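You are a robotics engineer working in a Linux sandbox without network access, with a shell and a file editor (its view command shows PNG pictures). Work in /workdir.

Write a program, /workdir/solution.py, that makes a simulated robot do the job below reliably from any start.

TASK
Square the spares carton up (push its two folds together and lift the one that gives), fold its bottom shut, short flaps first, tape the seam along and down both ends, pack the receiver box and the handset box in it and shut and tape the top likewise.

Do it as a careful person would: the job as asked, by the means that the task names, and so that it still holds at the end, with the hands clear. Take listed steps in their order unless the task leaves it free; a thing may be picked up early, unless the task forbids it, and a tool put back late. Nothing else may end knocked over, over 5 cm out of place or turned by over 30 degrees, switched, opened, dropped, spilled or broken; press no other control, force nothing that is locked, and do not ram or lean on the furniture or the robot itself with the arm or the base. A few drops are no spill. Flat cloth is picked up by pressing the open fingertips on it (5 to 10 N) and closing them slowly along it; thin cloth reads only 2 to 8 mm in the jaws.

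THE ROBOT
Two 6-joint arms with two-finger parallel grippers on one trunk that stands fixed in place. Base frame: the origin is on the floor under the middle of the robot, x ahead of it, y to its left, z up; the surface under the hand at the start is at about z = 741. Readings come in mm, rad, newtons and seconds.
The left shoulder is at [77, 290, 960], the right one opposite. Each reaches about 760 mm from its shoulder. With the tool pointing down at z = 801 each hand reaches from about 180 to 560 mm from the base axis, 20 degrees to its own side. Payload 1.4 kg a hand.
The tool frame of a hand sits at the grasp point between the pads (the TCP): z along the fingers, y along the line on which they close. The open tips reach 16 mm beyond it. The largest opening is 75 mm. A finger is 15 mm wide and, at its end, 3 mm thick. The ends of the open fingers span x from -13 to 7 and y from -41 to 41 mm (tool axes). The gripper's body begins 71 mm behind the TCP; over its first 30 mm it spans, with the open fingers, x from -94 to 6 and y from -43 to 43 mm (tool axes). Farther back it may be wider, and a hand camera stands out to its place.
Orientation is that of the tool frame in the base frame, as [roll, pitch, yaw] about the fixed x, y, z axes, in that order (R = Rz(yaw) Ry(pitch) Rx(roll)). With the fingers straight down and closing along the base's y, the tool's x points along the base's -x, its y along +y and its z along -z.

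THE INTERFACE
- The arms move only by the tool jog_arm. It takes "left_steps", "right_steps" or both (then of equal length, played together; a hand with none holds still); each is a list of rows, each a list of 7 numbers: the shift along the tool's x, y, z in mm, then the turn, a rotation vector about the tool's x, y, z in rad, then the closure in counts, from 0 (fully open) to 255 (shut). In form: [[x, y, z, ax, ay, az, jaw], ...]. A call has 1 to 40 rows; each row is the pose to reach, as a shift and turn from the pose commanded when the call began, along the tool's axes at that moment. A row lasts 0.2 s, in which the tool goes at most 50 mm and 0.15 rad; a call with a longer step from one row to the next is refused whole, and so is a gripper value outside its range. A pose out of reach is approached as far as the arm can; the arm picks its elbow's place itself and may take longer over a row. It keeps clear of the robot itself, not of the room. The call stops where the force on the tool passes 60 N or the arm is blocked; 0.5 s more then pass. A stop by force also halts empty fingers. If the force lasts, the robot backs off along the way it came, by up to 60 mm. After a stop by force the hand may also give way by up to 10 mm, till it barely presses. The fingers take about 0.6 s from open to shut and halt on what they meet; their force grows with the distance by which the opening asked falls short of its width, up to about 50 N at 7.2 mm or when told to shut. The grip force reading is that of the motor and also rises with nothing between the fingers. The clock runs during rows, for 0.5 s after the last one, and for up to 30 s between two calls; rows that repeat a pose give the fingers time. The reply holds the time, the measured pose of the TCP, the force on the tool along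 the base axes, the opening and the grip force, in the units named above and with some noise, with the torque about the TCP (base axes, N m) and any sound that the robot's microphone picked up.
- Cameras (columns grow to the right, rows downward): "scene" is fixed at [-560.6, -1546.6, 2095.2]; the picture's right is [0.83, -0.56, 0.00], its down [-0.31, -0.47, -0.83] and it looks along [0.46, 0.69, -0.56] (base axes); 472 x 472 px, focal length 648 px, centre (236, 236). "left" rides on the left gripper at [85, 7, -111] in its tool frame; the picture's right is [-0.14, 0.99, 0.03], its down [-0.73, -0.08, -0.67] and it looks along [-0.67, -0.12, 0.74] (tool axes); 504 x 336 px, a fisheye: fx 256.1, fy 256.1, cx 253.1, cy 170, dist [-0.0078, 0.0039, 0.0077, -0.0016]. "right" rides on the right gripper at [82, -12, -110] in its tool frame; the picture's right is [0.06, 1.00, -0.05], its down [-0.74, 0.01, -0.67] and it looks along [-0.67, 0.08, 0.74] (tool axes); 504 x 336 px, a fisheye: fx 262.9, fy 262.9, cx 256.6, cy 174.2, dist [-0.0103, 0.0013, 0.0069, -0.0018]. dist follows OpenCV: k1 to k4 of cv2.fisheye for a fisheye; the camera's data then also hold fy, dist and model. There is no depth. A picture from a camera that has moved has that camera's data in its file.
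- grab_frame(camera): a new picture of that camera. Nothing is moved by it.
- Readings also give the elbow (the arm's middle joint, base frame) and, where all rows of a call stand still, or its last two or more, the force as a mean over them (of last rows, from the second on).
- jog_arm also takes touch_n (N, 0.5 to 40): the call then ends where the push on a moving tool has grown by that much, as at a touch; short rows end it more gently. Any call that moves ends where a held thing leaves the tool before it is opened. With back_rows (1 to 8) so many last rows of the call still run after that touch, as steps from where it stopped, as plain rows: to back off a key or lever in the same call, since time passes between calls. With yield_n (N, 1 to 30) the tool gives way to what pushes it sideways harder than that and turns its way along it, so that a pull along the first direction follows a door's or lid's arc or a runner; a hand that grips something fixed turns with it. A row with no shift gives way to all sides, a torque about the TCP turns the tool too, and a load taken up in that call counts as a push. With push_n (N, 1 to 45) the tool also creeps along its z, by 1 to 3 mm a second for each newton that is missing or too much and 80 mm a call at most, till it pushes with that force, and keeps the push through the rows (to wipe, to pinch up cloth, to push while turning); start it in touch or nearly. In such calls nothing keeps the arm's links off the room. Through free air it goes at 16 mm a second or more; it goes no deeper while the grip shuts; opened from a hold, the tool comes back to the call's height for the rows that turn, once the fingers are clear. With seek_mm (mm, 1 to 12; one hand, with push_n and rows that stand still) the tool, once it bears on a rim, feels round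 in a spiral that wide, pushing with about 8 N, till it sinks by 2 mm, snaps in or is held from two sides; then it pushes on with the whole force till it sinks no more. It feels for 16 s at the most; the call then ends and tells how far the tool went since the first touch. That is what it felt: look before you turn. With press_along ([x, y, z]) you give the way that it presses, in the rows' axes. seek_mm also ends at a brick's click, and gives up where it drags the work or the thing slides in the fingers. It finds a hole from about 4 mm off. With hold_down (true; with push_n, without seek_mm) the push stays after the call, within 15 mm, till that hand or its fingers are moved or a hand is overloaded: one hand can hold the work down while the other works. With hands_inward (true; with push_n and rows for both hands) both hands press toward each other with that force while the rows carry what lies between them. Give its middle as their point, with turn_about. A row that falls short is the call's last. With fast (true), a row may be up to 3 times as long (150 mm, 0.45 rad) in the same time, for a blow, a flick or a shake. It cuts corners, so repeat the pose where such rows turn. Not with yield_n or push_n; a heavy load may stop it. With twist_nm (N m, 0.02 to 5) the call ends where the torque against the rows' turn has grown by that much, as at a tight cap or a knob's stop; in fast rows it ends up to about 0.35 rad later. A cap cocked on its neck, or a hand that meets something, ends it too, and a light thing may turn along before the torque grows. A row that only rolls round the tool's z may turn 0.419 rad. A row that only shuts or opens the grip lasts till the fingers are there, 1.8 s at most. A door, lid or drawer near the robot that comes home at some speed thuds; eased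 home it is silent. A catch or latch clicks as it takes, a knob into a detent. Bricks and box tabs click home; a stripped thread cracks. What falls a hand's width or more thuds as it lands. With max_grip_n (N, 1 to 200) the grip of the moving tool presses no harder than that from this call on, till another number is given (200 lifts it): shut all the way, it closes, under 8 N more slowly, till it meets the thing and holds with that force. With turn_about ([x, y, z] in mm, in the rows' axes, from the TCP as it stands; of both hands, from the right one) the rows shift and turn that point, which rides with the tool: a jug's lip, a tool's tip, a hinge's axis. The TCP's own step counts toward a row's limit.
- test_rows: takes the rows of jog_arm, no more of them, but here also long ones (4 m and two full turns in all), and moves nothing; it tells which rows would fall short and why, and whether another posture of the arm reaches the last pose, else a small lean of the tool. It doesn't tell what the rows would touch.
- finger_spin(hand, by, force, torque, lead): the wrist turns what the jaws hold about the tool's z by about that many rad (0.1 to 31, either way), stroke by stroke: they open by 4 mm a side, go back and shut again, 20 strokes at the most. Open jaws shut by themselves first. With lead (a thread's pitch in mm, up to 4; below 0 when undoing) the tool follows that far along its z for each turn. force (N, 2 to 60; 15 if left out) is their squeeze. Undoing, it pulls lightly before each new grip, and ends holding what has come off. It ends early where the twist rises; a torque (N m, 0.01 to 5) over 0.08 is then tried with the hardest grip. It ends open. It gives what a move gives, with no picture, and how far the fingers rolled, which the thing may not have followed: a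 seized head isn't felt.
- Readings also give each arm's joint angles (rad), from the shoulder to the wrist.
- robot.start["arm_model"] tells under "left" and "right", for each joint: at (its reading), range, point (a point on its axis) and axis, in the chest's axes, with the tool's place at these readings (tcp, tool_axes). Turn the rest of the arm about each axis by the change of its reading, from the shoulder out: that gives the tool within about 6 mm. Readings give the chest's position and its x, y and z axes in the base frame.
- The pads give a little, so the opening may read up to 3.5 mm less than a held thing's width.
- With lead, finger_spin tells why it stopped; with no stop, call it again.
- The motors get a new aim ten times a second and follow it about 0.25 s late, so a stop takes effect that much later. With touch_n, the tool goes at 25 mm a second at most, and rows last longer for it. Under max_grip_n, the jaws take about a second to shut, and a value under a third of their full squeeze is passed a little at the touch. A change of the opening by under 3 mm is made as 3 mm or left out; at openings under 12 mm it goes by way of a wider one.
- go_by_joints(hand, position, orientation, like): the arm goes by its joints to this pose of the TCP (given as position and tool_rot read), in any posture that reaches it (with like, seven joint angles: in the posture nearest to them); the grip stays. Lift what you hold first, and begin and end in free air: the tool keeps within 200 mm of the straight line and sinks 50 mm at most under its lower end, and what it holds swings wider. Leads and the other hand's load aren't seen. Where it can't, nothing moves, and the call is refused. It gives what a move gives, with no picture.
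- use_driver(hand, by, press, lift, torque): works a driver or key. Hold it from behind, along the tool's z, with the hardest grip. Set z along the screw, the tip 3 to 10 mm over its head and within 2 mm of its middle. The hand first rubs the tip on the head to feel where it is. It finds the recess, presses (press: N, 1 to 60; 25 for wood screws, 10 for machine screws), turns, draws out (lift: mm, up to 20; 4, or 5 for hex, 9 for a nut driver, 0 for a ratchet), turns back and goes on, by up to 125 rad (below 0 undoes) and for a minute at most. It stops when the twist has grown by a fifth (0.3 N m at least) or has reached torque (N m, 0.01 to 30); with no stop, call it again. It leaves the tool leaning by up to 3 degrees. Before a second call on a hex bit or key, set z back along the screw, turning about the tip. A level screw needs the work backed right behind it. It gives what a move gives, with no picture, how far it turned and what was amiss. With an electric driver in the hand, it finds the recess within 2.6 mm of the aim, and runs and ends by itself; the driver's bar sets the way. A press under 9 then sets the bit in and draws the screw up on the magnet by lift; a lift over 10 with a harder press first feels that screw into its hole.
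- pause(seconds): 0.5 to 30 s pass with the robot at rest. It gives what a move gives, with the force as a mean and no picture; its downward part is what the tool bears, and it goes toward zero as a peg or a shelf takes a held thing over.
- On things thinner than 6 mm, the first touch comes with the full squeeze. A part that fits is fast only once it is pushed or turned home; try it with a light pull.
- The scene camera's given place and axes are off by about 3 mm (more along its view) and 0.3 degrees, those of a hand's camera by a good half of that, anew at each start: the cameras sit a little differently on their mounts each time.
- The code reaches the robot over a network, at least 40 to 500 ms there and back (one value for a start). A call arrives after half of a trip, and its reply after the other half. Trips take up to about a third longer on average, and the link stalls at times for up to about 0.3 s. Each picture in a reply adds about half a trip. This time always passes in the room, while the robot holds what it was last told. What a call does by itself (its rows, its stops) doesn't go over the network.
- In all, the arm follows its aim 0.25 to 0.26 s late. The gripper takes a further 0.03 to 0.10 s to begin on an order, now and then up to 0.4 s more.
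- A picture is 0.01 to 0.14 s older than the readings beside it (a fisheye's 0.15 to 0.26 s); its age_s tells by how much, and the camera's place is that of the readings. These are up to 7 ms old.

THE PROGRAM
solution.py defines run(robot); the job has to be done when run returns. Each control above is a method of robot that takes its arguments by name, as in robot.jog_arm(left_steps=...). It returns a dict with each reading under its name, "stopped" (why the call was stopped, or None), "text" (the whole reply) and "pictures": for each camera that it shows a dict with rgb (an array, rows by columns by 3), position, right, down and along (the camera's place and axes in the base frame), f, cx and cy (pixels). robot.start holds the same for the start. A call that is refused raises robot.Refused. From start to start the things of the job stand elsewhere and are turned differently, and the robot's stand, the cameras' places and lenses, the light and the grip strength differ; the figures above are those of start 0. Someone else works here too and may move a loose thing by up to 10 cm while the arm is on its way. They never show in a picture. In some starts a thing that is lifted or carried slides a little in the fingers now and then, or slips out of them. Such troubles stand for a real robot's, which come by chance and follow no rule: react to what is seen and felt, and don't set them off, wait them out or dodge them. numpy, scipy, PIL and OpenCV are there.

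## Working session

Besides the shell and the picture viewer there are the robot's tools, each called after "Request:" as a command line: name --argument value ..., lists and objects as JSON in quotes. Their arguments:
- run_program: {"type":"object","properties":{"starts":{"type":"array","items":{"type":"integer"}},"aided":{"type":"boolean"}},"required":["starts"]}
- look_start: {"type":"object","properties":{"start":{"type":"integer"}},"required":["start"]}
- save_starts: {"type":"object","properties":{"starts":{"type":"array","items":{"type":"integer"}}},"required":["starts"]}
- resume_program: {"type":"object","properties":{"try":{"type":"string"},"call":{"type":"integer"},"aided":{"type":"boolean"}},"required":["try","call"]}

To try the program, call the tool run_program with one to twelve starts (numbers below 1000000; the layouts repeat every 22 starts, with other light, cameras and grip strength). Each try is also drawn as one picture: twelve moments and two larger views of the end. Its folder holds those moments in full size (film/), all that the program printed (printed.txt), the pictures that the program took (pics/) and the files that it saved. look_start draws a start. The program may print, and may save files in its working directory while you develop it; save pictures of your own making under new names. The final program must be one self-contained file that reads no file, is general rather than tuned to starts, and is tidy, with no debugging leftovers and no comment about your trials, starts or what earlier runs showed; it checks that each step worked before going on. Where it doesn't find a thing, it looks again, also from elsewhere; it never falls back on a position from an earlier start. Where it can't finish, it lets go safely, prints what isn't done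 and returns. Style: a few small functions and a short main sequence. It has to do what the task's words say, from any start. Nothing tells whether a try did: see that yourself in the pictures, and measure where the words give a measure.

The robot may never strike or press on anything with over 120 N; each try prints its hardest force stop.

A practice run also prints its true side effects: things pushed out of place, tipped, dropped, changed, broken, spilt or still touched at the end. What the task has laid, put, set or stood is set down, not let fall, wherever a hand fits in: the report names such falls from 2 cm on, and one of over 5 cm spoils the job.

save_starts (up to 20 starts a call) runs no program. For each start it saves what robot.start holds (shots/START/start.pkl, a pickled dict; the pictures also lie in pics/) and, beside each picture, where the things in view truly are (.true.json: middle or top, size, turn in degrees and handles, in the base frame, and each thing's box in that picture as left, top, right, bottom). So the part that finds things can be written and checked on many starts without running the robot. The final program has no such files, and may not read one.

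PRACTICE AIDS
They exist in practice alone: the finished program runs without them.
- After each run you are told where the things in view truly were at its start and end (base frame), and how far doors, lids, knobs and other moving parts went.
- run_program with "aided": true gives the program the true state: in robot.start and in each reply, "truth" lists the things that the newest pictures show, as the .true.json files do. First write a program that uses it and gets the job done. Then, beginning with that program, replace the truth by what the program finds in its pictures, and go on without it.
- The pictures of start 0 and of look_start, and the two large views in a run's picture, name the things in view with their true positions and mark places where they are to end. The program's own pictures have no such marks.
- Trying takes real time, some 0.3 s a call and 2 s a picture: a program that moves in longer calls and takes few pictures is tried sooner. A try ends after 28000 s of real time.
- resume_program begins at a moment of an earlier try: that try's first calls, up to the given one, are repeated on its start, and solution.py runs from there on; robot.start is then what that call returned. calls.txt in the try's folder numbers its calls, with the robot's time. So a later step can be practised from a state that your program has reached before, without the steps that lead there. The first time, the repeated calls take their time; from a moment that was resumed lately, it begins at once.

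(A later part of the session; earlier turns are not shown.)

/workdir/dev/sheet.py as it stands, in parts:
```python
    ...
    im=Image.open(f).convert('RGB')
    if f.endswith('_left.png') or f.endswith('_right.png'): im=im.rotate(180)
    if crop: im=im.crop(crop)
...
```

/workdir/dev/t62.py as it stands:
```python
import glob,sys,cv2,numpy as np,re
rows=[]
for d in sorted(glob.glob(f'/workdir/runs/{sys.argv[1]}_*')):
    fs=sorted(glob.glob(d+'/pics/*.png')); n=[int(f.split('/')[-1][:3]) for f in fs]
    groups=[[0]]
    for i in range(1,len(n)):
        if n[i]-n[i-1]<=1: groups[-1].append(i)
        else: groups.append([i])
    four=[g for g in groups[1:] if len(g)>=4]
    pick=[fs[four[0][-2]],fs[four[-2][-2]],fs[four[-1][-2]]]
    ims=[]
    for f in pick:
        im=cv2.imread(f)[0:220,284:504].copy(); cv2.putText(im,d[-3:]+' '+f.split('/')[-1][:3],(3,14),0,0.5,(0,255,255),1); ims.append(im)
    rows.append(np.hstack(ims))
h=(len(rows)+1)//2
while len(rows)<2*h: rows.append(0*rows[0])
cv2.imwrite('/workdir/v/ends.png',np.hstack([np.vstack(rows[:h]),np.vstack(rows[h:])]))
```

Request:
run_program --starts '[164,165,166,167,168,169,170,171,172,173]' --aided false

```text
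start 164: the program ran to its end; ended at 1297 s after 461 calls; force stops 0; side effects: none; picture: runs/115_start164/film.png
truly, at the start (base frame, mm): spares carton middle [491.0, -192.0, 737.0], turned -87.0 degrees; receiver box middle [450.0, 197.0, 755.0], turned -121.0 degrees; spares carton inside top [446.0, -194.0, 809.0], turned -87.0 degrees; handset box middle [440.0, 0.0, 751.0], turned -95.0 degrees; spares carton front bottom flap middle [404.0, -197.0, 737.0], turned to 0.0 degrees (shut 90.0, open 0.0); spares carton left bottom flap middle [406.0, -167.0, 743.0], turned to 0.0 degrees (shut 90.0, open 0.0); spares carton back bottom flap middle [412.0, -337.0, 746.0], turned to 0.0 degrees (shut 90.0, open 0.0); spares carton left wall middle [489.0, -162.0, 743.0], turned to 2.0 degrees (shut 90.0, open 0.0); spares carton back wall middle [499.0, -332.0, 746.0], turned to 178.0 degrees (shut 90.0, open 0.0); spares carton left top flap middle [571.0, -157.0, 743.0], turned to 0.0 degrees (shut 90.0, open 0.0); spares carton front top flap middle [577.0, -187.0, 737.0], turned to 0.0 degrees (shut 90.0, open 0.0); spares carton back top flap middle [585.0, -327.0, 746.0], turned to 0.0 degrees (shut 90.0, open 0.0)
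truly, at the end (base frame, mm): spares carton middle [515.0, -43.0, 788.0], turned -34.0 degrees; spares carton back top flap middle [455.0, -132.0, 838.0], turned to 90.4 degrees (shut 90.0, open 0.0); spares carton back wall middle [435.0, -162.0, 788.0], turned to 90.4 degrees (shut 90.0, open 0.0); spares carton right top flap middle [530.0, -139.0, 834.0], turned to 91.0 degrees (shut 90.0, open 0.0); spares carton left top flap middle [421.0, -65.0, 833.0], turned to 91.6 degrees (shut 90.0, open 0.0); spares carton front top flap middle [495.0, -72.0, 838.0], turned to 90.4 degrees (shut 90.0, open 0.0); spares carton left wall middle [391.0, -45.0, 788.0], turned to 89.6 degrees (shut 90.0, open 0.0)
truly, parts that move: spares carton front bottom flap turns from 90 (shut) to 0 (open) degrees: 0 at the start, -0.9 to 90.5 on the way, 90 at the end; spares carton left bottom flap turns from 90 (shut) to 0 (open) degrees: 0 at the start, 0 to 150.6 on the way, 89.7 at the end; spares carton back bottom flap turns from 90 (shut) to 0 (open) degrees: 0 at the start, 0 to 90.5 on the way, 90 at the end; spares carton left wall turns from 90 (shut) to 0 (open) degrees: 2 at the start, 2 to 135 on the way, 89.6 at the end; spares carton back wall turns from 90 (shut) to 0 (open) degrees: 178 at the start, 45 to 178 on the way, 90.4 at the end; spares carton left top flap turns from 90 (shut) to 0 (open) degrees: 0 at the start, -75.5 to 151.5 on the way, 91.6 at the end; spares carton front top flap turns from 90 (shut) to 0 (open) degrees: 0 at the start, -10.2 to 90.4 on the way, 90.4 at the end; spares carton back top flap turns from 90 (shut) to 0 (open) degrees: 0 at the start, -11.5 to 90.5 on the way, 90.4 at the end
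The carton is packed and taped.

start 165: the program ran to its end; ended at 1313 s after 508 calls; force stops 0; side effects: none; picture: runs/115_start165/film.png
truly, at the start (base frame, mm): spares carton middle [513.0, -141.0, 742.0], turned -122.0 degrees; receiver box middle [459.0, 186.0, 758.0], turned -13.0 degrees; spares carton inside top [476.0, -117.0, 813.0], turned -122.0 degrees; handset box middle [582.0, 79.0, 755.0], turned 7.0 degrees; spares carton back bottom flap middle [366.0, -213.0, 750.0], turned to 0.0 degrees (shut 90.0, open 0.0); spares carton right bottom flap middle [353.0, -241.0, 744.0], turned to -0.0 degrees (shut 90.0, open 0.0); spares carton back wall middle [439.0, -259.0, 750.0], turned to 178.0 degrees (shut 90.0, open 0.0); spares carton right wall middle [423.0, -285.0, 744.0], turned to 2.0 degrees (shut 90.0, open 0.0); spares carton front bottom flap middle [440.0, -95.0, 742.0], turned to 0.0 degrees (shut 90.0, open 0.0); spares carton left bottom flap middle [460.0, -72.0, 748.0], turned to 0.0 degrees (shut 90.0, open 0.0); spares carton left wall middle [530.0, -116.0, 748.0], turned to 2.0 degrees (shut 90.0, open 0.0); spares carton back top flap middle [512.0, -305.0, 750.0], turned to 0.0 degrees (shut 90.0, open 0.0); spares carton right top flap middle [493.0, -329.0, 744.0], turned to -0.0 degrees (shut 90.0, open 0.0); spares carton front top flap middle [587.0, -187.0, 742.0], turned to 0.0 degrees (shut 90.0, open 0.0); spares carton left top flap middle [599.0, -159.0, 748.0], turned to 0.0 degrees (shut 90.0, open 0.0)
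truly, at the end (base frame, mm): spares carton middle [510.0, -39.0, 792.0], turned -35.0 degrees; spares carton back top flap middle [450.0, -129.0, 843.0], turned to 90.4 degrees (shut 90.0, open 0.0); spares carton back wall middle [429.0, -158.0, 792.0], turned to 91.3 degrees (shut 90.0, open 0.0); spares carton right top flap middle [523.0, -137.0, 838.0], turned to 91.1 degrees (shut 90.0, open 0.0); spares carton left top flap middle [416.0, -60.0, 838.0], turned to 91.9 degrees (shut 90.0, open 0.0); spares carton front top flap middle [489.0, -68.0, 843.0], turned to 90.4 degrees (shut 90.0, open 0.0); spares carton right wall middle [553.0, -157.0, 792.0], turned to 88.7 degrees (shut 90.0, open 0.0); spares carton left wall middle [386.0, -40.0, 792.0], turned to 88.7 degrees (shut 90.0, open 0.0)
truly, parts that move: spares carton back bottom flap turns from 90 (shut) to 0 (open) degrees: 0 at the start, 0 to 90.4 on the way, 90 at the end; spares carton right bottom flap turns from 90 (shut) to 0 (open) degrees: -0 at the start, -0 to 154.8 on the way, 89.7 at the end; spares carton back wall turns from 90 (shut) to 0 (open) degrees: 178 at the start, 45 to 178 on the way, 91.3 at the end; spares carton right wall turns from 90 (shut) to 0 (open) degrees: 2 at the start, 2 to 135 on the way, 88.7 at the end; spares carton front bottom flap turns from 90 (shut) to 0 (open) degrees: 0 at the start, -0.7 to 90.5 on the way, 90 at the end; spares carton left bottom flap turns from 90 (shut) to 0 (open) degrees: 0 at the start, 0 to 155.6 on the way, 89.7 at the end; spares carton left wall turns from 90 (shut) to 0 (open) degrees: 2 at the start, 2 to 135 on the way, 88.7 at the end; spares carton back top flap turns from 90 (shut) to 0 (open) degrees: 0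 at the start, -12.3 to 90.5 on the way, 90.4 at the end
Trouble: the receiver box is not in the fingers.
The carton is packed and taped.

start 166: the program ran to its end; ended at 1426 s after 451 calls; force stops 0; side effects: none; picture: runs/115_start166/film.png
truly, at the start (base frame, mm): receiver box middle [343.0, 121.0, 747.0], turned 98.0 degrees; spares carton inside top [483.0, -78.0, 804.0], turned -111.0 degrees; handset box middle [472.0, 122.0, 745.0], turned 85.0 degrees; spares carton left bottom flap middle [459.0, -37.0, 738.0], turned to 0.0 degrees (shut 90.0, open 0.0); spares carton front bottom flap middle [444.0, -63.0, 732.0], turned to 0.0 degrees (shut 90.0, open 0.0); blue tape gun middle [518.0, -531.0, 759.0], turned 52.0 degrees; spares carton left wall middle [535.0, -67.0, 738.0], turned to 2.0 degrees (shut 90.0, open 0.0); spares carton right bottom flap middle [386.0, -223.0, 735.0], turned to -0.0 degrees (shut 90.0, open 0.0); spares carton back bottom flap middle [393.0, -194.0, 741.0], turned to 0.0 degrees (shut 90.0, open 0.0); spares carton back wall middle [474.0, -225.0, 741.0], turned to 178.0 degrees (shut 90.0, open 0.0); spares carton left top flap middle [612.0, -97.0, 738.0], turned to 0.0 degrees (shut 90.0, open 0.0); spares carton back top flap middle [554.0, -256.0, 741.0], turned to 0.0 degrees (shut 90.0, open 0.0); spares carton front top flap middle [605.0, -126.0, 732.0], turned to 0.0 degrees (shut 90.0, open 0.0)
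truly, at the end (base frame, mm): spares carton middle [512.0, -32.0, 783.0], turned -37.0 degrees; spares carton back top flap middle [447.0, -118.0, 833.0], turned to 90.5 degrees (shut 90.0, open 0.0); spares carton back wall middle [425.0, -146.0, 783.0], turned to 90.1 degrees (shut 90.0, open 0.0); spares carton right top flap middle [521.0, -129.0, 828.0], turned to 92.4 degrees (shut 90.0, open 0.0); blue tape gun middle [520.0, -528.0, 759.0], turned 54.0 degrees; spares carton left top flap middle [416.0, -49.0, 828.0], turned to 92.6 degrees (shut 90.0, open 0.0); spares carton front top flap middle [490.0, -60.0, 833.0], turned to 90.3 degrees (shut 90.0, open 0.0); spares carton right wall middle [549.0, -151.0, 783.0], turned to 89.9 degrees (shut 90.0, open 0.0)
truly, parts that move: spares carton left bottom flap turns from 90 (shut) to 0 (open) degrees: 0 at the start, 0 to 150.1 on the way, 89.7 at the end; spares carton front bottom flap turns from 90 (shut) to 0 (open) degrees: 0 at the start, -1 to 90.4 on the way, 90 at the end; spares carton left wall turns from 90 (shut) to 0 (open) degrees: 2 at the start, 2 to 135 on the way, 89.9 at the end; spares carton right bottom flap turns from 90 (shut) to 0 (open) degrees: -0 at the start, -0 to 119 on the way, 89.7 at the end; spares carton back bottom flap turns from 90 (shut) to 0 (open) degrees: 0 at the start, 0 to 90.3 on the way, 90 at the end; spares carton back wall turns from 90 (shut) to 0 (open) degrees: 178 at the start, 45 to 178 on the way, 90.1 at the end; spares carton left top flap turns from 90 (shut) to 0 (open) degrees: 0 at the start, -70.7 to 152.6 on the way, 92.6 at the end; spares carton back top flap turns from 90 (shut) to 0 (open) degrees: 0 at the start, -11.3 to 90.6 on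 the way, 90.5 at the end
The carton is packed and taped.

start 167: the program ran to its end; ended at 1651 s after 584 calls; force stops 0; side effects: none; picture: runs/115_start167/film.png
truly, at the start (base frame, mm): spares carton middle [424.0, -281.0, 746.0], turned 25.0 degrees; receiver box middle [518.0, -39.0, 761.0], turned 68.0 degrees; spares carton inside top [442.0, -321.0, 817.0], turned 25.0 degrees; handset box middle [356.0, -39.0, 758.0], turned -100.0 degrees; spares carton left bottom flap middle [431.0, -368.0, 752.0], turned to 0.0 degrees (shut 90.0, open 0.0); spares carton left wall middle [396.0, -293.0, 752.0], turned to 2.0 degrees (shut 90.0, open 0.0); spares carton front bottom flap middle [460.0, -359.0, 746.0], turned to 0.0 degrees (shut 90.0, open 0.0); spares carton left top flap middle [362.0, -218.0, 752.0], turned to 0.0 degrees (shut 90.0, open 0.0); spares carton front top flap middle [388.0, -202.0, 746.0], turned to 0.0 degrees (shut 90.0, open 0.0); blue tape gun middle [443.0, -619.0, 773.0], turned 30.0 degrees; spares carton back wall middle [551.0, -222.0, 754.0], turned to 178.0 degrees (shut 90.0, open 0.0); spares carton back bottom flap middle [587.0, -301.0, 754.0], turned to 0.0 degrees (shut 90.0, open 0.0); spares carton back top flap middle [515.0, -144.0, 754.0], turned to 0.0 degrees (shut 90.0, open 0.0); spares carton right top flap middle [544.0, -135.0, 748.0], turned to -0.0 degrees (shut 90.0, open 0.0)
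truly, at the end (base frame, mm): spares carton middle [512.0, -41.0, 796.0], turned -37.0 degrees; spares carton back top flap middle [446.0, -127.0, 847.0], turned to 90.5 degrees (shut 90.0, open 0.0); spares carton back wall middle [425.0, -155.0, 796.0], turned to 89.3 degrees (shut 90.0, open 0.0); spares carton right top flap middle [522.0, -138.0, 842.0], turned to 91.7 degrees (shut 90.0, open 0.0); spares carton left top flap middle [415.0, -59.0, 841.0], turned to 92.6 degrees (shut 90.0, open 0.0); blue tape gun middle [445.0, -620.0, 773.0], turned 30.0 degrees; spares carton front top flap middle [491.0, -70.0, 847.0], turned to 90.4 degrees (shut 90.0, open 0.0); spares carton left wall middle [387.0, -37.0, 796.0], turned to 90.7 degrees (shut 90.0, open 0.0)
truly, parts that move: spares carton left bottom flap turns from 90 (shut) to 0 (open) degrees: 0 at the start, 0 to 152.2 on the way, 89.7 at the end; spares carton left wall turns from 90 (shut) to 0 (open) degrees: 2 at the start, 2 to 135 on the way, 90.7 at the end; spares carton front bottom flap turns from 90 (shut) to 0 (open) degrees: 0 at the start, -0.6 to 90.6 on the way, 90 at the end; spares carton left top flap turns from 90 (shut) to 0 (open) degrees: 0 at the start, -73.6 to 151.4 on the way, 92.6 at the end; spares carton front top flap turns from 90 (shut) to 0 (open) degrees: 0 at the start, -9.7 to 90.4 on the way, 90.4 at the end; spares carton back wall turns from 90 (shut) to 0 (open) degrees: 178 at the start, 45 to 178 on the way, 89.3 at the end; spares carton back bottom flap turns from 90 (shut) to 0 (open) degrees: 0 at the start, 0 to 90.5 on the way, 90 at the end; spares carton back top flap turns from 90 (shut) to 0 (open) degrees: 0 at the start, -12.5 to 90.5 on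 the way, 90.5 at the end
Trouble: stopped in row 4 (left hand): the held thing left the tool; the commanded pose is now the measured one.
Trouble: stopped in row 3 (left hand): the held thing left the tool; the commanded pose is now the measured one.
The carton is packed and taped.

start 168: the program ran to its end; ended at 1470 s after 519 calls; force stops 0; side effects: none; picture: runs/115_start168/film.png
truly, at the start (base frame, mm): spares carton middle [425.0, -78.0, 734.0], turned -108.0 degrees; receiver box middle [475.0, 101.0, 751.0], turned -59.0 degrees; spares carton inside top [383.0, -64.0, 806.0], turned -108.0 degrees; handset box middle [638.0, 96.0, 748.0], turned -160.0 degrees; spares carton back bottom flap middle [300.0, -185.0, 743.0], turned to 0.0 degrees (shut 90.0, open 0.0); spares carton right bottom flap middle [295.0, -215.0, 736.0], turned to -0.0 degrees (shut 90.0, open 0.0); spares carton front bottom flap middle [343.0, -51.0, 734.0], turned to 0.0 degrees (shut 90.0, open 0.0); spares carton back wall middle [383.0, -211.0, 743.0], turned to 178.0 degrees (shut 90.0, open 0.0); spares carton left bottom flap middle [356.0, -24.0, 740.0], turned to 0.0 degrees (shut 90.0, open 0.0); spares carton right wall middle [373.0, -240.0, 736.0], turned to 2.0 degrees (shut 90.0, open 0.0); spares carton left wall middle [434.0, -49.0, 740.0], turned to 2.0 degrees (shut 90.0, open 0.0); spares carton back top flap middle [465.0, -237.0, 743.0], turned to 0.0 degrees (shut 90.0, open 0.0); spares carton front top flap middle [507.0, -104.0, 734.0], turned to 0.0 degrees (shut 90.0, open 0.0); spares carton left top flap middle [513.0, -74.0, 740.0], turned to 0.0 degrees (shut 90.0, open 0.0)
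truly, at the end (base frame, mm): spares carton middle [517.0, -40.0, 785.0], turned -40.0 degrees; spares carton back top flap middle [445.0, -121.0, 835.0], turned to 90.3 degrees (shut 90.0, open 0.0); spares carton back wall middle [422.0, -148.0, 785.0], turned to 89.0 degrees (shut 90.0, open 0.0); blue tape gun middle [478.0, -536.0, 761.0], turned 46.0 degrees; spares carton right top flap middle [520.0, -137.0, 831.0], turned to 90.1 degrees (shut 90.0, open 0.0); spares carton left top flap middle [418.0, -52.0, 831.0], turned to 90.3 degrees (shut 90.0, open 0.0); spares carton front top flap middle [494.0, -67.0, 835.0], turned to 90.4 degrees (shut 90.0, open 0.0); spares carton right wall middle [547.0, -160.0, 785.0], turned to 91.0 degrees (shut 90.0, open 0.0)
truly, parts that move: spares carton back bottom flap turns from 90 (shut) to 0 (open) degrees: 0 at the start, -0.5 to 90.5 on the way, 90 at the end; spares carton right bottom flap turns from 90 (shut) to 0 (open) degrees: -0 at the start, -0 to 149 on the way, 89.7 at the end; spares carton front bottom flap turns from 90 (shut) to 0 (open) degrees: 0 at the start, -0.6 to 90.5 on the way, 90 at the end; spares carton back wall turns from 90 (shut) to 0 (open) degrees: 178 at the start, 45 to 178 on the way, 89 at the end; spares carton left bottom flap turns from 90 (shut) to 0 (open) degrees: 0 at the start, 0 to 153.3 on the way, 89.7 at the end; spares carton right wall turns from 90 (shut) to 0 (open) degrees: 2 at the start, 2 to 135 on the way, 91 at the end; spares carton left wall turns from 90 (shut) to 0 (open) degrees: 2 at the start, 2 to 135 on the way, 91 at the end; spares carton back top flap turns from 90 (shut) to 0 (open) degrees: 0 at the start, -10.8 to 90.4 on the way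, 90.3 at the end
Trouble: the handset box is not in the fingers.
The carton is packed and taped.

start 169: the program ran to its end; ended at 1732 s after 693 calls; force stops 0; side effects: none; picture: runs/115_start169/film.png
truly, at the start (base frame, mm): spares carton middle [449.0, -185.0, 737.0], turned -76.0 degrees; receiver box middle [375.0, 235.0, 754.0], turned 150.0 degrees; spares carton inside top [406.0, -196.0, 809.0], turned -76.0 degrees; handset box middle [457.0, 122.0, 751.0], turned 174.0 degrees; spares carton left bottom flap middle [362.0, -176.0, 743.0], turned to 0.0 degrees (shut 90.0, open 0.0); spares carton front bottom flap middle [365.0, -206.0, 737.0], turned to 0.0 degrees (shut 90.0, open 0.0); spares carton left wall middle [442.0, -156.0, 743.0], turned to 2.0 degrees (shut 90.0, open 0.0); spares carton back bottom flap middle [399.0, -342.0, 746.0], turned to 0.0 degrees (shut 90.0, open 0.0); spares carton left top flap middle [522.0, -136.0, 743.0], turned to 0.0 degrees (shut 90.0, open 0.0); spares carton back wall middle [483.0, -321.0, 746.0], turned to 178.0 degrees (shut 90.0, open 0.0); spares carton front top flap middle [533.0, -164.0, 737.0], turned to 0.0 degrees (shut 90.0, open 0.0); spares carton right bottom flap middle [410.0, -370.0, 739.0], turned to -0.0 degrees (shut 90.0, open 0.0); spares carton right wall middle [490.0, -351.0, 739.0], turned to 2.0 degrees (shut 90.0, open 0.0); spares carton back top flap middle [567.0, -300.0, 746.0], turned to 0.0 degrees (shut 90.0, open 0.0); spares carton right top flap middle [570.0, -330.0, 739.0], turned to -0.0 degrees (shut 90.0, open 0.0)
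truly, at the end (base frame, mm): spares carton middle [504.0, -36.0, 788.0], turned -37.0 degrees; spares carton back top flap middle [444.0, -125.0, 838.0], turned to 90.3 degrees (shut 90.0, open 0.0); spares carton back wall middle [423.0, -154.0, 788.0], turned to 92.8 degrees (shut 90.0, open 0.0); spares carton right top flap middle [515.0, -136.0, 834.0], turned to 90.5 degrees (shut 90.0, open 0.0); spares carton left top flap middle [412.0, -53.0, 832.0], turned to 93.0 degrees (shut 90.0, open 0.0); spares carton front top flap middle [483.0, -64.0, 838.0], turned to 90.4 degrees (shut 90.0, open 0.0); spares carton right wall middle [545.0, -156.0, 788.0], turned to 87.2 degrees (shut 90.0, open 0.0); blue tape gun middle [525.0, -564.0, 764.0], turned 6.0 degrees; spares carton left wall middle [382.0, -33.0, 788.0], turned to 87.2 degrees (shut 90.0, open 0.0)
truly, parts that move: spares carton left bottom flap turns from 90 (shut) to 0 (open) degrees: 0 at the start, 0 to 151.5 on the way, 89.7 at the end; spares carton front bottom flap turns from 90 (shut) to 0 (open) degrees: 0 at the start, -0.7 to 90.4 on the way, 90 at the end; spares carton left wall turns from 90 (shut) to 0 (open) degrees: 2 at the start, 2 to 135 on the way, 87.2 at the end; spares carton back bottom flap turns from 90 (shut) to 0 (open) degrees: 0 at the start, 0 to 90.4 on the way, 90 at the end; spares carton left top flap turns from 90 (shut) to 0 (open) degrees: 0 at the start, -73.7 to 153.9 on the way, 93 at the end; spares carton back wall turns from 90 (shut) to 0 (open) degrees: 178 at the start, 45 to 178 on the way, 92.8 at the end; spares carton front top flap turns from 90 (shut) to 0 (open) degrees: 0 at the start, -9.5 to 90.4 on the way, 90.4 at the end; spares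 carton right bottom flap turns from 90 (shut) to 0 (open) degrees: -0 at the start, -0 to 148.5 on the way, 89.7 at the end
Trouble: the tape gun sits badly in the fingers.
Trouble: the tape gun has slipped in the fingers.
Trouble: the tape gun sits badly in the fingers.
The carton is packed and taped.

start 170: the program ran to its end; ended at 1228 s after 443 calls; force stops 0; side effects: none; picture: runs/115_start170/film.png
truly, at the start (base frame, mm): spares carton middle [378.0, -114.0, 748.0], turned -26.0 degrees; receiver box middle [277.0, 82.0, 764.0], turned 80.0 degrees; spares carton inside top [359.0, -154.0, 819.0], turned -26.0 degrees; handset box middle [429.0, 195.0, 761.0], turned -11.0 degrees; spares carton left bottom flap middle [316.0, -176.0, 754.0], turned to 0.0 degrees (shut 90.0, open 0.0); spares carton front bottom flap middle [341.0, -192.0, 748.0], turned to 0.0 degrees (shut 90.0, open 0.0); spares carton left wall middle [351.0, -101.0, 754.0], turned to 2.0 degrees (shut 90.0, open 0.0); spares carton back bottom flap middle [467.0, -252.0, 756.0], turned to 0.0 degrees (shut 90.0, open 0.0); spares carton back wall middle [505.0, -175.0, 756.0], turned to 178.0 degrees (shut 90.0, open 0.0); spares carton right bottom flap middle [496.0, -262.0, 750.0], turned to -0.0 degrees (shut 90.0, open 0.0); spares carton left top flap middle [387.0, -27.0, 754.0], turned to 0.0 degrees (shut 90.0, open 0.0); spares carton front top flap middle [416.0, -36.0, 748.0], turned to 0.0 degrees (shut 90.0, open 0.0); spares carton back top flap middle [542.0, -97.0, 756.0], turned to 0.0 degrees (shut 90.0, open 0.0); blue tape gun middle [580.0, -513.0, 775.0], turned 46.0 degrees
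truly, at the end (base frame, mm): spares carton middle [513.0, -40.0, 798.0], turned -36.0 degrees; spares carton back top flap middle [448.0, -125.0, 849.0], turned to 90.4 degrees (shut 90.0, open 0.0); spares carton back wall middle [427.0, -154.0, 798.0], turned to 89.0 degrees (shut 90.0, open 0.0); spares carton right top flap middle [524.0, -135.0, 845.0], turned to 90.3 degrees (shut 90.0, open 0.0); spares carton left top flap middle [416.0, -59.0, 844.0], turned to 91.0 degrees (shut 90.0, open 0.0); spares carton front top flap middle [492.0, -68.0, 849.0], turned to 90.4 degrees (shut 90.0, open 0.0); spares carton right wall middle [552.0, -157.0, 798.0], turned to 91.0 degrees (shut 90.0, open 0.0); blue tape gun middle [579.0, -512.0, 775.0], turned 47.0 degrees; spares carton left wall middle [387.0, -37.0, 798.0], turned to 91.0 degrees (shut 90.0, open 0.0)
truly, parts that move: spares carton left bottom flap turns from 90 (shut) to 0 (open) degrees: 0 at the start, 0 to 146.8 on the way, 89.7 at the end; spares carton front bottom flap turns from 90 (shut) to 0 (open) degrees: 0 at the start, -0.8 to 90.4 on the way, 90 at the end; spares carton left wall turns from 90 (shut) to 0 (open) degrees: 2 at the start, 2 to 135 on the way, 91 at the end; spares carton back bottom flap turns from 90 (shut) to 0 (open) degrees: 0 at the start, 0 to 90.4 on the way, 90 at the end; spares carton back wall turns from 90 (shut) to 0 (open) degrees: 178 at the start, 45 to 178 on the way, 89 at the end; spares carton right bottom flap turns from 90 (shut) to 0 (open) degrees: -0 at the start, -0 to 152.4 on the way, 89.7 at the end; spares carton left top flap turns from 90 (shut) to 0 (open) degrees: 0 at the start, -71.3 to 150.5 on the way, 91 at the end; spares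 carton front top flap turns from 90 (shut) to 0 (open) degrees: 0 at the start, -9.6 to 90.4 on the way, 90.4 at the end
The carton is packed and taped.

start 171: the program ran to its end; ended at 1578 s after 646 calls; force stops 0; side effects: none; picture: runs/115_start171/film.png
truly, at the start (base frame, mm): receiver box middle [656.0, 91.0, 764.0], turned 177.0 degrees; spares carton inside top [430.0, -89.0, 820.0], turned -122.0 degrees; handset box middle [401.0, 180.0, 761.0], turned 81.0 degrees; spares carton back bottom flap middle [321.0, -186.0, 757.0], turned to 0.0 degrees (shut 90.0, open 0.0); spares carton back wall middle [394.0, -231.0, 757.0], turned to 178.0 degrees (shut 90.0, open 0.0); spares carton right bottom flap middle [308.0, -213.0, 750.0], turned to -0.0 degrees (shut 90.0, open 0.0); spares carton right wall middle [378.0, -257.0, 750.0], turned to 2.0 degrees (shut 90.0, open 0.0); spares carton back top flap middle [467.0, -277.0, 757.0], turned to 0.0 degrees (shut 90.0, open 0.0); spares carton front bottom flap middle [394.0, -67.0, 748.0], turned to 0.0 degrees (shut 90.0, open 0.0); spares carton right top flap middle [448.0, -300.0, 750.0], turned to -0.0 degrees (shut 90.0, open 0.0); spares carton left bottom flap middle [413.0, -43.0, 754.0], turned to 0.0 degrees (shut 90.0, open 0.0); spares carton left wall middle [483.0, -87.0, 754.0], turned to 2.0 degrees (shut 90.0, open 0.0); spares carton front top flap middle [541.0, -158.0, 748.0], turned to 0.0 degrees (shut 90.0, open 0.0); spares carton left top flap middle [554.0, -130.0, 754.0], turned to 0.0 degrees (shut 90.0, open 0.0); blue tape gun middle [503.0, -539.0, 775.0], turned 76.0 degrees
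truly, at the end (base frame, mm): spares carton middle [514.0, -43.0, 799.0], turned -36.0 degrees; spares carton back top flap middle [452.0, -131.0, 849.0], turned to 90.5 degrees (shut 90.0, open 0.0); spares carton back wall middle [432.0, -160.0, 799.0], turned to 90.5 degrees (shut 90.0, open 0.0); spares carton right top flap middle [527.0, -140.0, 844.0], turned to 91.9 degrees (shut 90.0, open 0.0); blue tape gun middle [504.0, -539.0, 775.0], turned 78.0 degrees; spares carton left top flap middle [419.0, -63.0, 844.0], turned to 92.3 degrees (shut 90.0, open 0.0); spares carton front top flap middle [494.0, -72.0, 849.0], turned to 90.5 degrees (shut 90.0, open 0.0); spares carton right wall middle [556.0, -161.0, 799.0], turned to 89.5 degrees (shut 90.0, open 0.0); spares carton left wall middle [390.0, -42.0, 799.0], turned to 89.5 degrees (shut 90.0, open 0.0)
truly, parts that move: spares carton back bottom flap turns from 90 (shut) to 0 (open) degrees: 0 at the start, 0 to 90.6 on the way, 90 at the end; spares carton back wall turns from 90 (shut) to 0 (open) degrees: 178 at the start, 45 to 178 on the way, 90.5 at the end; spares carton right bottom flap turns from 90 (shut) to 0 (open) degrees: -0 at the start, -0 to 155.3 on the way, 89.7 at the end; spares carton right wall turns from 90 (shut) to 0 (open) degrees: 2 at the start, 2 to 135 on the way, 89.5 at the end; spares carton back top flap turns from 90 (shut) to 0 (open) degrees: 0 at the start, -12.7 to 90.5 on the way, 90.5 at the end; spares carton front bottom flap turns from 90 (shut) to 0 (open) degrees: 0 at the start, -0.7 to 90.6 on the way, 90.1 at the end; spares carton right top flap turns from 90 (shut) to 0 (open) degrees: -0 at the start, -71.4 to 141.2 on the way, 91.9 at the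 end; spares carton left bottom flap turns from 90 (shut) to 0 (open) degrees: 0 at the start, 0 to 150.1 on the way, 89.7 at the end
Trouble: the tape gun has slipped in the fingers.
Trouble: the receiver box is not where it was.
Trouble: stopped in row 7 (left hand): the held thing left the tool; the commanded pose is now the measured one.
The carton is packed and taped.

start 172: the program ran to its end; ended at 1166 s after 441 calls; force stops 0; side effects: none; picture: runs/115_start172/film.png
truly, at the start (base frame, mm): spares carton middle [400.0, -87.0, 737.0], turned -86.0 degrees; receiver box middle [541.0, 118.0, 754.0], turned 78.0 degrees; spares carton inside top [355.0, -90.0, 808.0], turned -86.0 degrees; handset box middle [370.0, 162.0, 751.0], turned 178.0 degrees; spares carton back bottom flap middle [322.0, -232.0, 745.0], turned to 0.0 degrees (shut 90.0, open 0.0); spares carton front bottom flap middle [314.0, -93.0, 737.0], turned to 0.0 degrees (shut 90.0, open 0.0); spares carton right bottom flap middle [328.0, -262.0, 739.0], turned to -0.0 degrees (shut 90.0, open 0.0); spares carton left bottom flap middle [316.0, -62.0, 743.0], turned to 0.0 degrees (shut 90.0, open 0.0); spares carton back wall middle [408.0, -227.0, 745.0], turned to 178.0 degrees (shut 90.0, open 0.0); spares carton right wall middle [410.0, -257.0, 739.0], turned to 2.0 degrees (shut 90.0, open 0.0); spares carton left wall middle [398.0, -57.0, 743.0], turned to 2.0 degrees (shut 90.0, open 0.0); spares carton back top flap middle [494.0, -222.0, 745.0], turned to 0.0 degrees (shut 90.0, open 0.0); spares carton front top flap middle [486.0, -82.0, 737.0], turned to 0.0 degrees (shut 90.0, open 0.0); spares carton left top flap middle [480.0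, -52.0, 743.0], turned to 0.0 degrees (shut 90.0, open 0.0)
truly, at the end (base frame, mm): spares carton middle [508.0, -37.0, 787.0], turned -36.0 degrees; spares carton back top flap middle [450.0, -128.0, 838.0], turned to 90.3 degrees (shut 90.0, open 0.0); spares carton back wall middle [429.0, -157.0, 787.0], turned to 92.8 degrees (shut 90.0, open 0.0); spares carton right top flap middle [521.0, -138.0, 834.0], turned to 90.0 degrees (shut 90.0, open 0.0); spares carton left top flap middle [416.0, -57.0, 833.0], turned to 91.1 degrees (shut 90.0, open 0.0); spares carton front top flap middle [487.0, -66.0, 838.0], turned to 90.3 degrees (shut 90.0, open 0.0); blue tape gun middle [567.0, -539.0, 764.0], turned 62.0 degrees; spares carton left wall middle [386.0, -37.0, 787.0], turned to 87.2 degrees (shut 90.0, open 0.0)
truly, parts that move: spares carton back bottom flap turns from 90 (shut) to 0 (open) degrees: 0 at the start, 0 to 90.4 on the way, 90 at the end; spares carton front bottom flap turns from 90 (shut) to 0 (open) degrees: 0 at the start, -0.7 to 90.4 on the way, 90 at the end; spares carton right bottom flap turns from 90 (shut) to 0 (open) degrees: -0 at the start, -0 to 155.5 on the way, 89.7 at the end; spares carton left bottom flap turns from 90 (shut) to 0 (open) degrees: 0 at the start, 0 to 147.9 on the way, 89.7 at the end; spares carton back wall turns from 90 (shut) to 0 (open) degrees: 178 at the start, 45 to 178 on the way, 92.8 at the end; spares carton right wall turns from 90 (shut) to 0 (open) degrees: 2 at the start, 2 to 135 on the way, 87.2 at the end; spares carton left wall turns from 90 (shut) to 0 (open) degrees: 2 at the start, 2 to 135 on the way, 87.2 at the end; spares carton back top flap turns from 90 (shut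) to 0 (open) degrees: 0 at the start, -13.1 to 90.4 on the way, 90.3 at the end
The carton is packed and taped.

start 173: the program ran to its end; ended at 1360 s after 441 calls; force stops 0; side effects: none; picture: runs/115_start173/film.png
truly, at the start (base frame, mm): spares carton middle [430.0, 17.0, 743.0], turned -74.0 degrees; receiver box middle [424.0, 266.0, 758.0], turned -47.0 degrees; spares carton inside top [387.0, 5.0, 814.0], turned -74.0 degrees; handset box middle [661.0, 218.0, 755.0], turned 143.0 degrees; blue tape gun middle [503.0, -358.0, 770.0], turned 2.0 degrees; spares carton left wall middle [422.0, 46.0, 749.0], turned to 2.0 degrees (shut 90.0, open 0.0); spares carton left bottom flap middle [343.0, 24.0, 749.0], turned to 0.0 degrees (shut 90.0, open 0.0); spares carton left top flap middle [501.0, 68.0, 749.0], turned to 0.0 degrees (shut 90.0, open 0.0); spares carton right bottom flap middle [397.0, -169.0, 745.0], turned to -0.0 degrees (shut 90.0, open 0.0); spares carton back bottom flap middle [385.0, -141.0, 751.0], turned to 0.0 degrees (shut 90.0, open 0.0); spares carton front bottom flap middle [347.0, -6.0, 743.0], turned to 0.0 degrees (shut 90.0, open 0.0); spares carton front top flap middle [513.0, 41.0, 743.0], turned to 0.0 degrees (shut 90.0, open 0.0); spares carton back wall middle [468.0, -118.0, 751.0], turned to 178.0 degrees (shut 90.0, open 0.0)
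truly, at the end (base frame, mm): spares carton middle [507.0, -36.0, 793.0], turned -38.0 degrees; spares carton back top flap middle [447.0, -125.0, 844.0], turned to 90.3 degrees (shut 90.0, open 0.0); spares carton back wall middle [425.0, -153.0, 793.0], turned to 92.8 degrees (shut 90.0, open 0.0); blue tape gun middle [505.0, -355.0, 770.0], turned 1.0 degrees; spares carton right top flap middle [518.0, -136.0, 840.0], turned to 90.0 degrees (shut 90.0, open 0.0); spares carton left top flap middle [415.0, -53.0, 839.0], turned to 92.1 degrees (shut 90.0, open 0.0); spares carton front top flap middle [486.0, -64.0, 844.0], turned to 90.3 degrees (shut 90.0, open 0.0); spares carton right wall middle [547.0, -157.0, 793.0], turned to 87.2 degrees (shut 90.0, open 0.0); spares carton left wall middle [385.0, -32.0, 793.0], turned to 87.2 degrees (shut 90.0, open 0.0)
truly, parts that move: spares carton left wall turns from 90 (shut) to 0 (open) degrees: 2 at the start, 2 to 135 on the way, 87.2 at the end; spares carton left bottom flap turns from 90 (shut) to 0 (open) degrees: 0 at the start, 0 to 149.2 on the way, 89.7 at the end; spares carton left top flap turns from 90 (shut) to 0 (open) degrees: 0 at the start, -68.6 to 152.3 on the way, 92.1 at the end; spares carton right bottom flap turns from 90 (shut) to 0 (open) degrees: -0 at the start, -0 to 147.4 on the way, 89.7 at the end; spares carton back bottom flap turns from 90 (shut) to 0 (open) degrees: 0 at the start, 0 to 90.3 on the way, 90 at the end; spares carton front bottom flap turns from 90 (shut) to 0 (open) degrees: 0 at the start, -1 to 90.4 on the way, 90 at the end; spares carton front top flap turns from 90 (shut) to 0 (open) degrees: 0 at the start, -9.2 to 90.3 on the way, 90.3 at the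 end; spares carton back wall turns from 90 (shut) to 0 (open) degrees: 178 at the start, 45 to 178 on the way, 92.8 at the end
The carton is packed and taped.
```

```bash
cd /workdir; python3 dev/t62.py 115; for s in 167 171; do grep -n "go_by_joints" runs/115_start$s/calls.txt | tr '\n' ';'; echo; done
```

```text
1:1 1.4 s go_by_joints;2:2 2.5 s go_by_joints;70:70 168.8 s go_by_joints;71:71 169.8 s go_by_joints;131:131 297.7 s go_by_joints;132:132 298.7 s go_by_joints;
1:1 0.8 s go_by_joints;2:2 1.6 s go_by_joints;454:454 1075.2 s go_by_joints;455:455 1076.0 s go_by_joints;
```

View /workdir/v/ends.png

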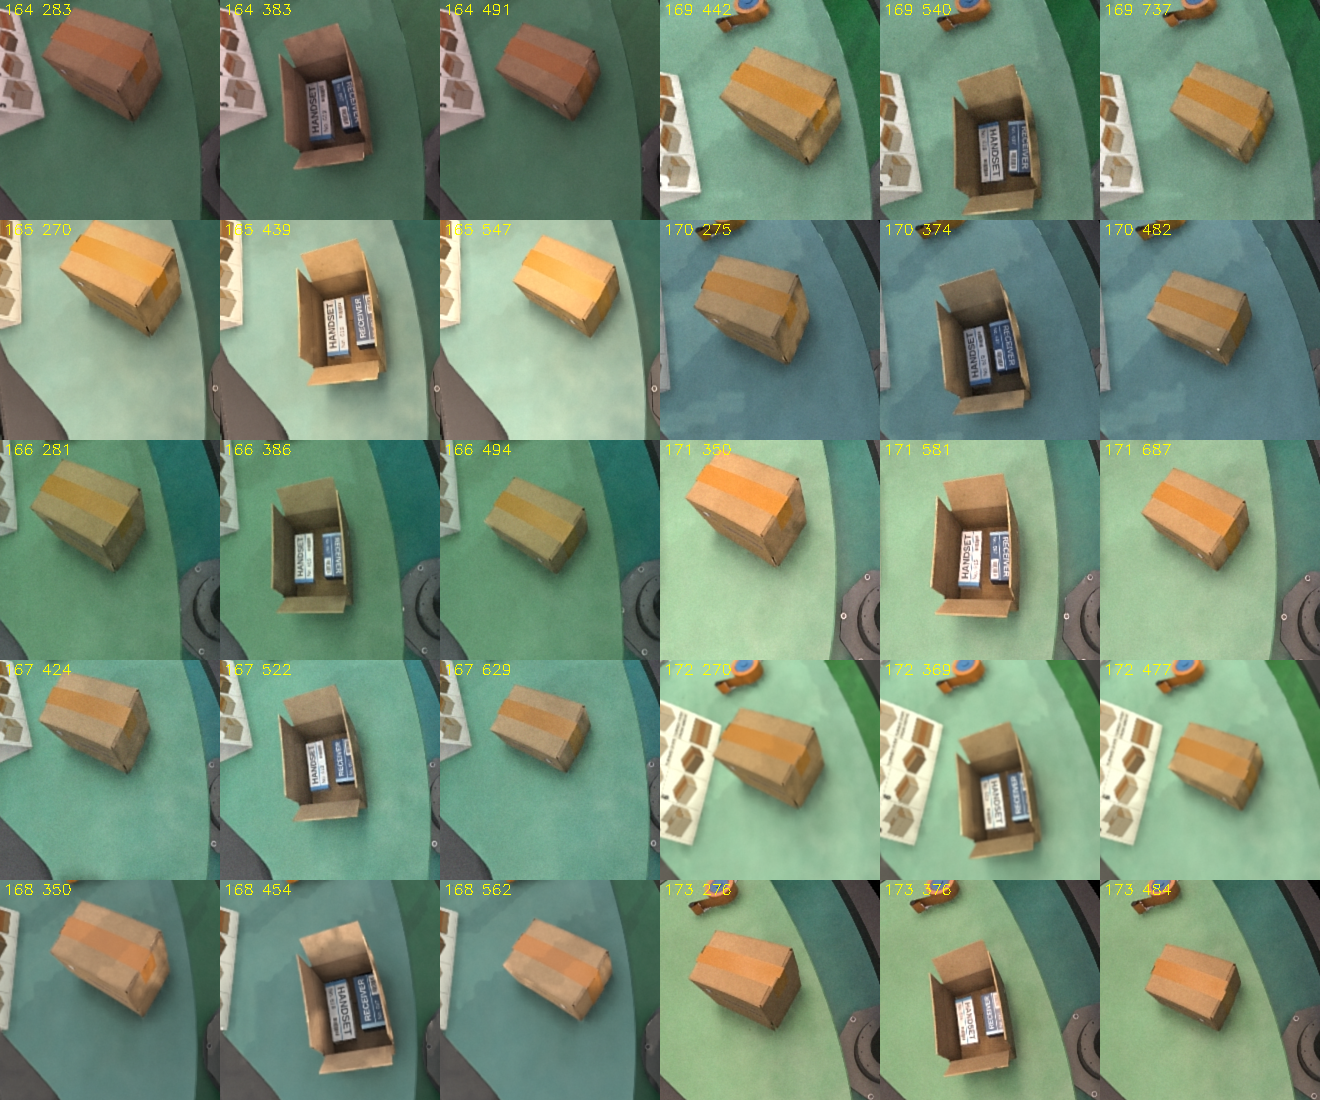

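View /workdir/runs/115_start171/film.png

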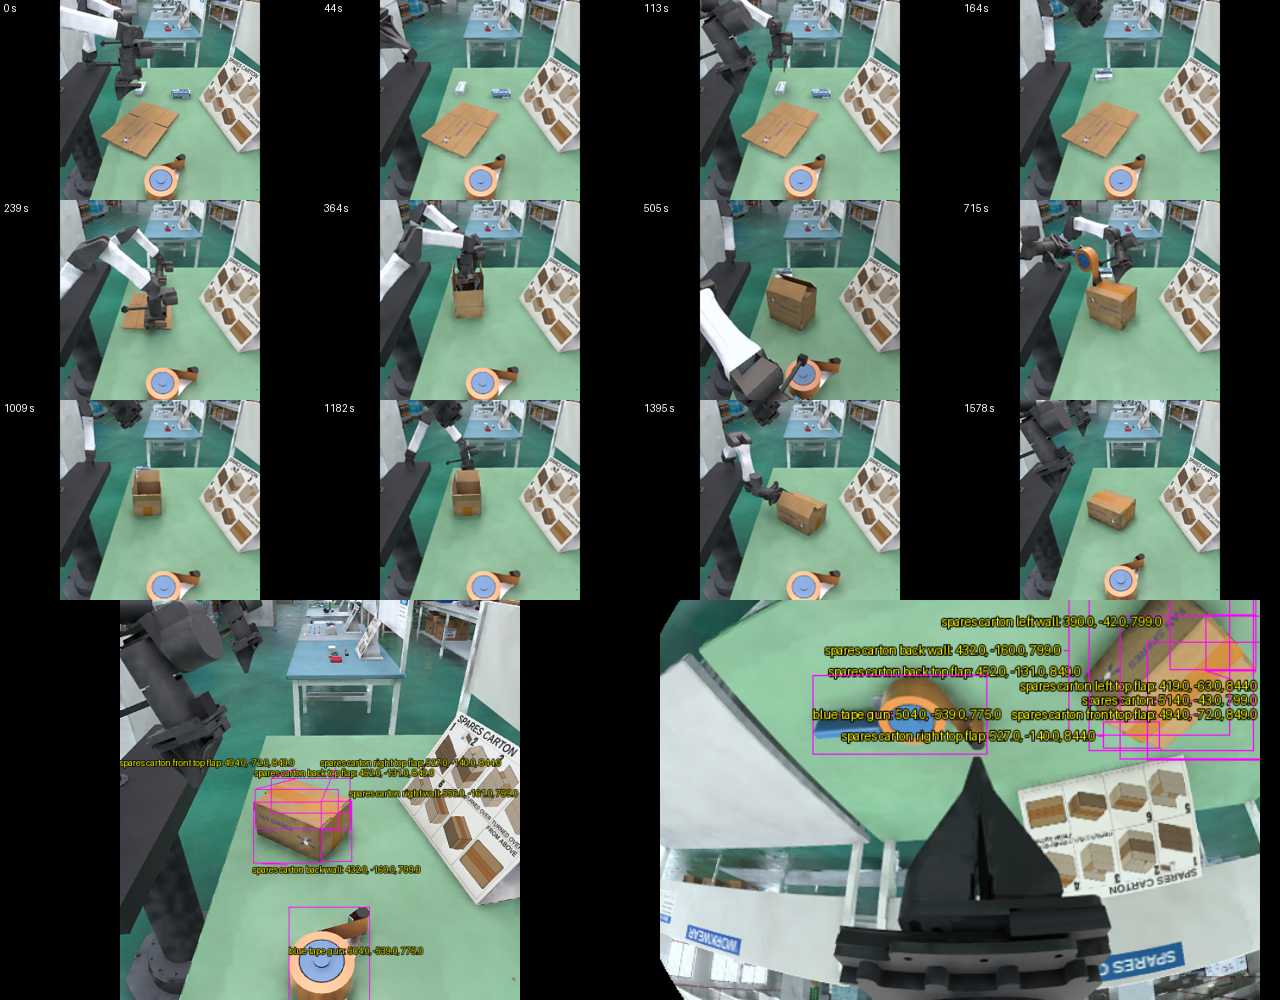

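```bash
cd /workdir && for s in 165 168; do ls runs/115_start$s/pics | grep png | sed 's/_left.png/L/;s/_right.png/R/' | sed -n '36,200p' | tr '\n' ' '; echo; echo; done; sed 's/\[-2\]\],/[-1]],/g; s/\[-2\]\]\]/[-1]]]/; s/\[0:220,284:504\]/[0:220,0:220]/; s/ends.png/ends_r.png/' dev/t62.py > dev/t63.py; grep pick= dev/t63.py; python3 dev/t63.py 115
```

```text
064L 075L 079L 091L 093L 094R 100L 101R 105R 115R 118L 119R 121L 122R 124L 125R 147L 148R 151L 152R 162L 163R 165L 166R 189L 190R 206L 207R 223L 224R 226L 227R 229R 233R 235L 241R 268L 269R 270L 271R 273L 274R 279L 280R 282L 283R 292L 293R 296L 297R 306L 307R 309L 310R 312L 313R 319L 320R 322L 323R 324L 325R 327L 337L 338R 340L 341R 343L 344R 346L 347R 349L 350R 352L 353R 356L 357R 359L 360R 362L 363R 365L 366R 368L 369R 371L 372R 374L 375R 377L 378R 380L 381R 384L 385R 387L 388R 389L 390R 392L 397L 404R 412L 413R 414L 415R 417L 418R 419L 420R 422L 429R 437L 438R 439L 440R 442L 443R 449L 450R 470L 471R 486L 487R 502L 503R 505L 506R 508R 512R 514L 519R 545L 546R 547L 548R 551R 560R 

067L 078L 082L 094L 095R 097L 098R 101L 102R 104L 105R 108L 109R 111L 112R 115L 116R 118L 119R 121L 122R 125L 126R 128L 129R 131L 132R 135L 136R 138L 139R 141L 143R 145L 146R 150R 158R 162L 172L 174L 175R 180L 181R 185R 195R 197L 198R 200L 201R 203L 204R 225L 226R 228L 229R 239L 240R 243L 244R 271L 272R 287L 288R 304L 305R 307L 308R 310R 315R 317L 322R 348L 349R 350L 351R 353L 354R 359L 360R 364L 365R 368L 369R 378L 379R 381L 382R 392L 393R 395L 396R 398L 399R 404L 405R 408L 409R 410L 411R 413L 419R 427L 428R 429L 430R 433L 434R 435L 436R 438L 444R 452L 453R 454L 455R 458L 459R 464L 465R 485L 486R 501L 502R 517L 518R 520L 521R 523R 527R 529L 534R 560L 561R 562L 563R 566R 575R 

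    pick=[fs[four[0][-1]],fs[four[-2][-1]],fs[four[-1][-1]]]
```

View /workdir/v/ends_r.png

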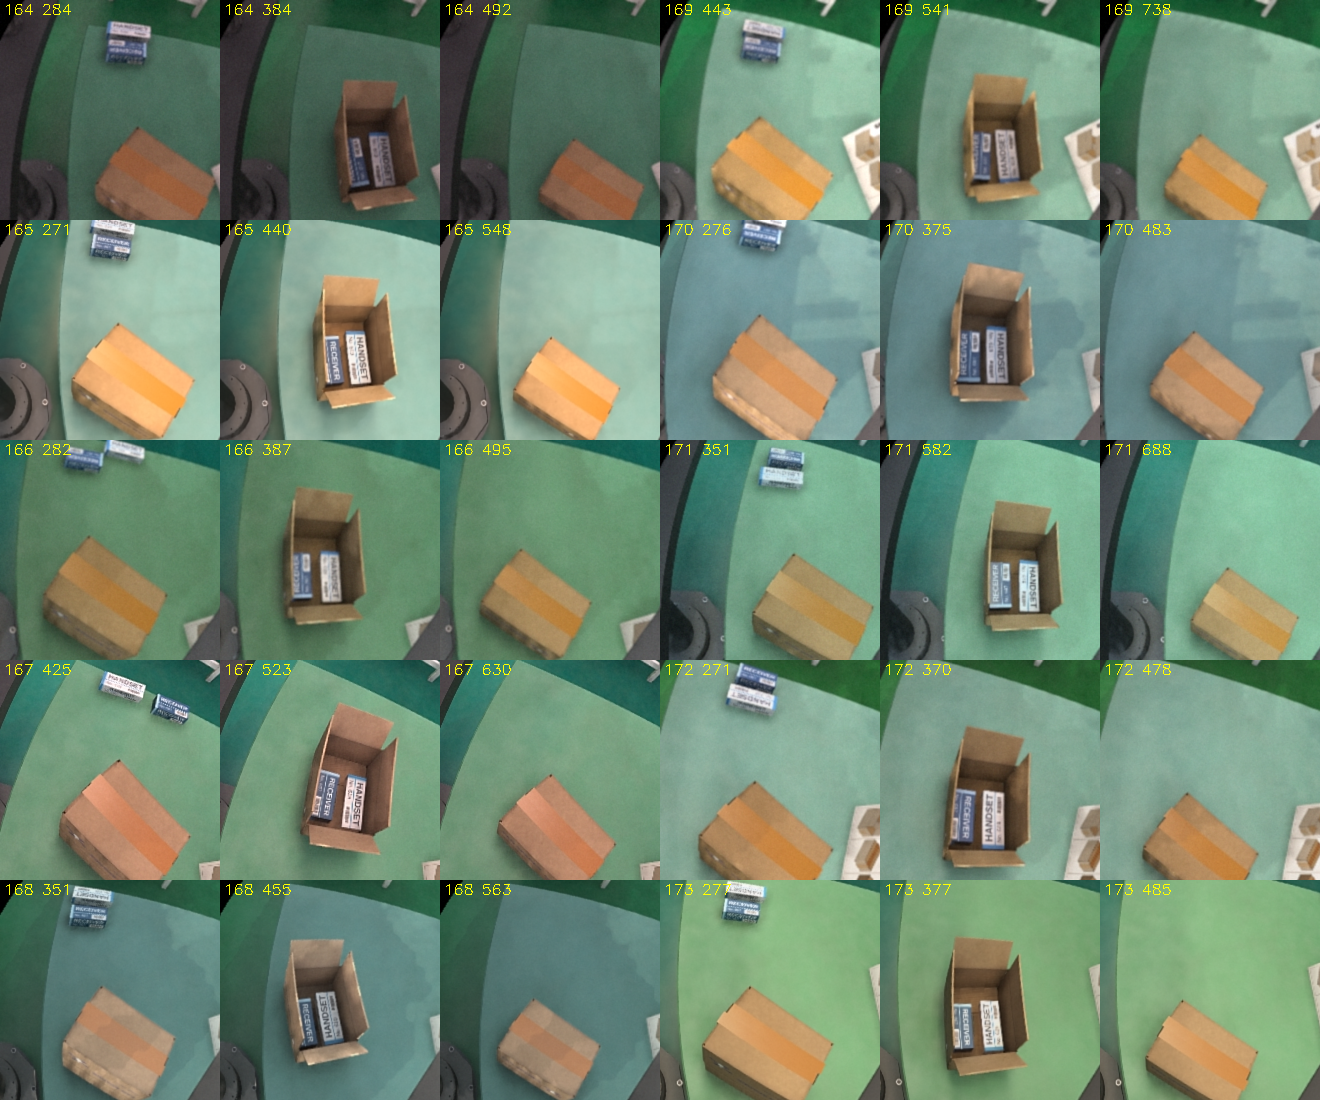

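```bash
cd /workdir && cmp solution.py dev/final_v4.py && python3 - <<'E'
import glob,cv2,numpy as np
I=[]
for d in sorted(glob.glob('runs/115_*')):
    im=cv2.imread(d+'/film.png')[600:830,1000:1260].copy(); cv2.putText(im,d[-3:],(3,220),0,0.6,(255,255,255),2); I.append(im)
cv2.imwrite('v/far_end.png',np.vstack([np.hstack(I[:5]),np.hstack(I[5:])]))
J=[]
for s,names in ((165,['327_left','392_left','397_left']),(168,['082_left','141_left','143_left'])):
    row=[]
    for n in names:
        im=cv2.imread(f'runs/115_start{s}/pics/{n}.png'); cv2.putText(im,f'{s} {n}',(3,16),0,0.6,(0,255,255),2); row.append(im)
    J.append(np.hstack(row))
cv2.imwrite('v/missed.png',np.vstack(J))
E
```

```text
[ WARN:0@0.370] global loadsave.cpp:275 findDecoder imread_('runs/115_start168/pics/143_left.png'): can't open/read file: check file path/integrity
Traceback (most recent call last):
  File "<stdin>", line 11, in <module>
ValueError: all the input arrays must have same number of dimensions, but the array at index 0 has 3 dimension(s) and the array at index 2 has 1 dimension(s)
```

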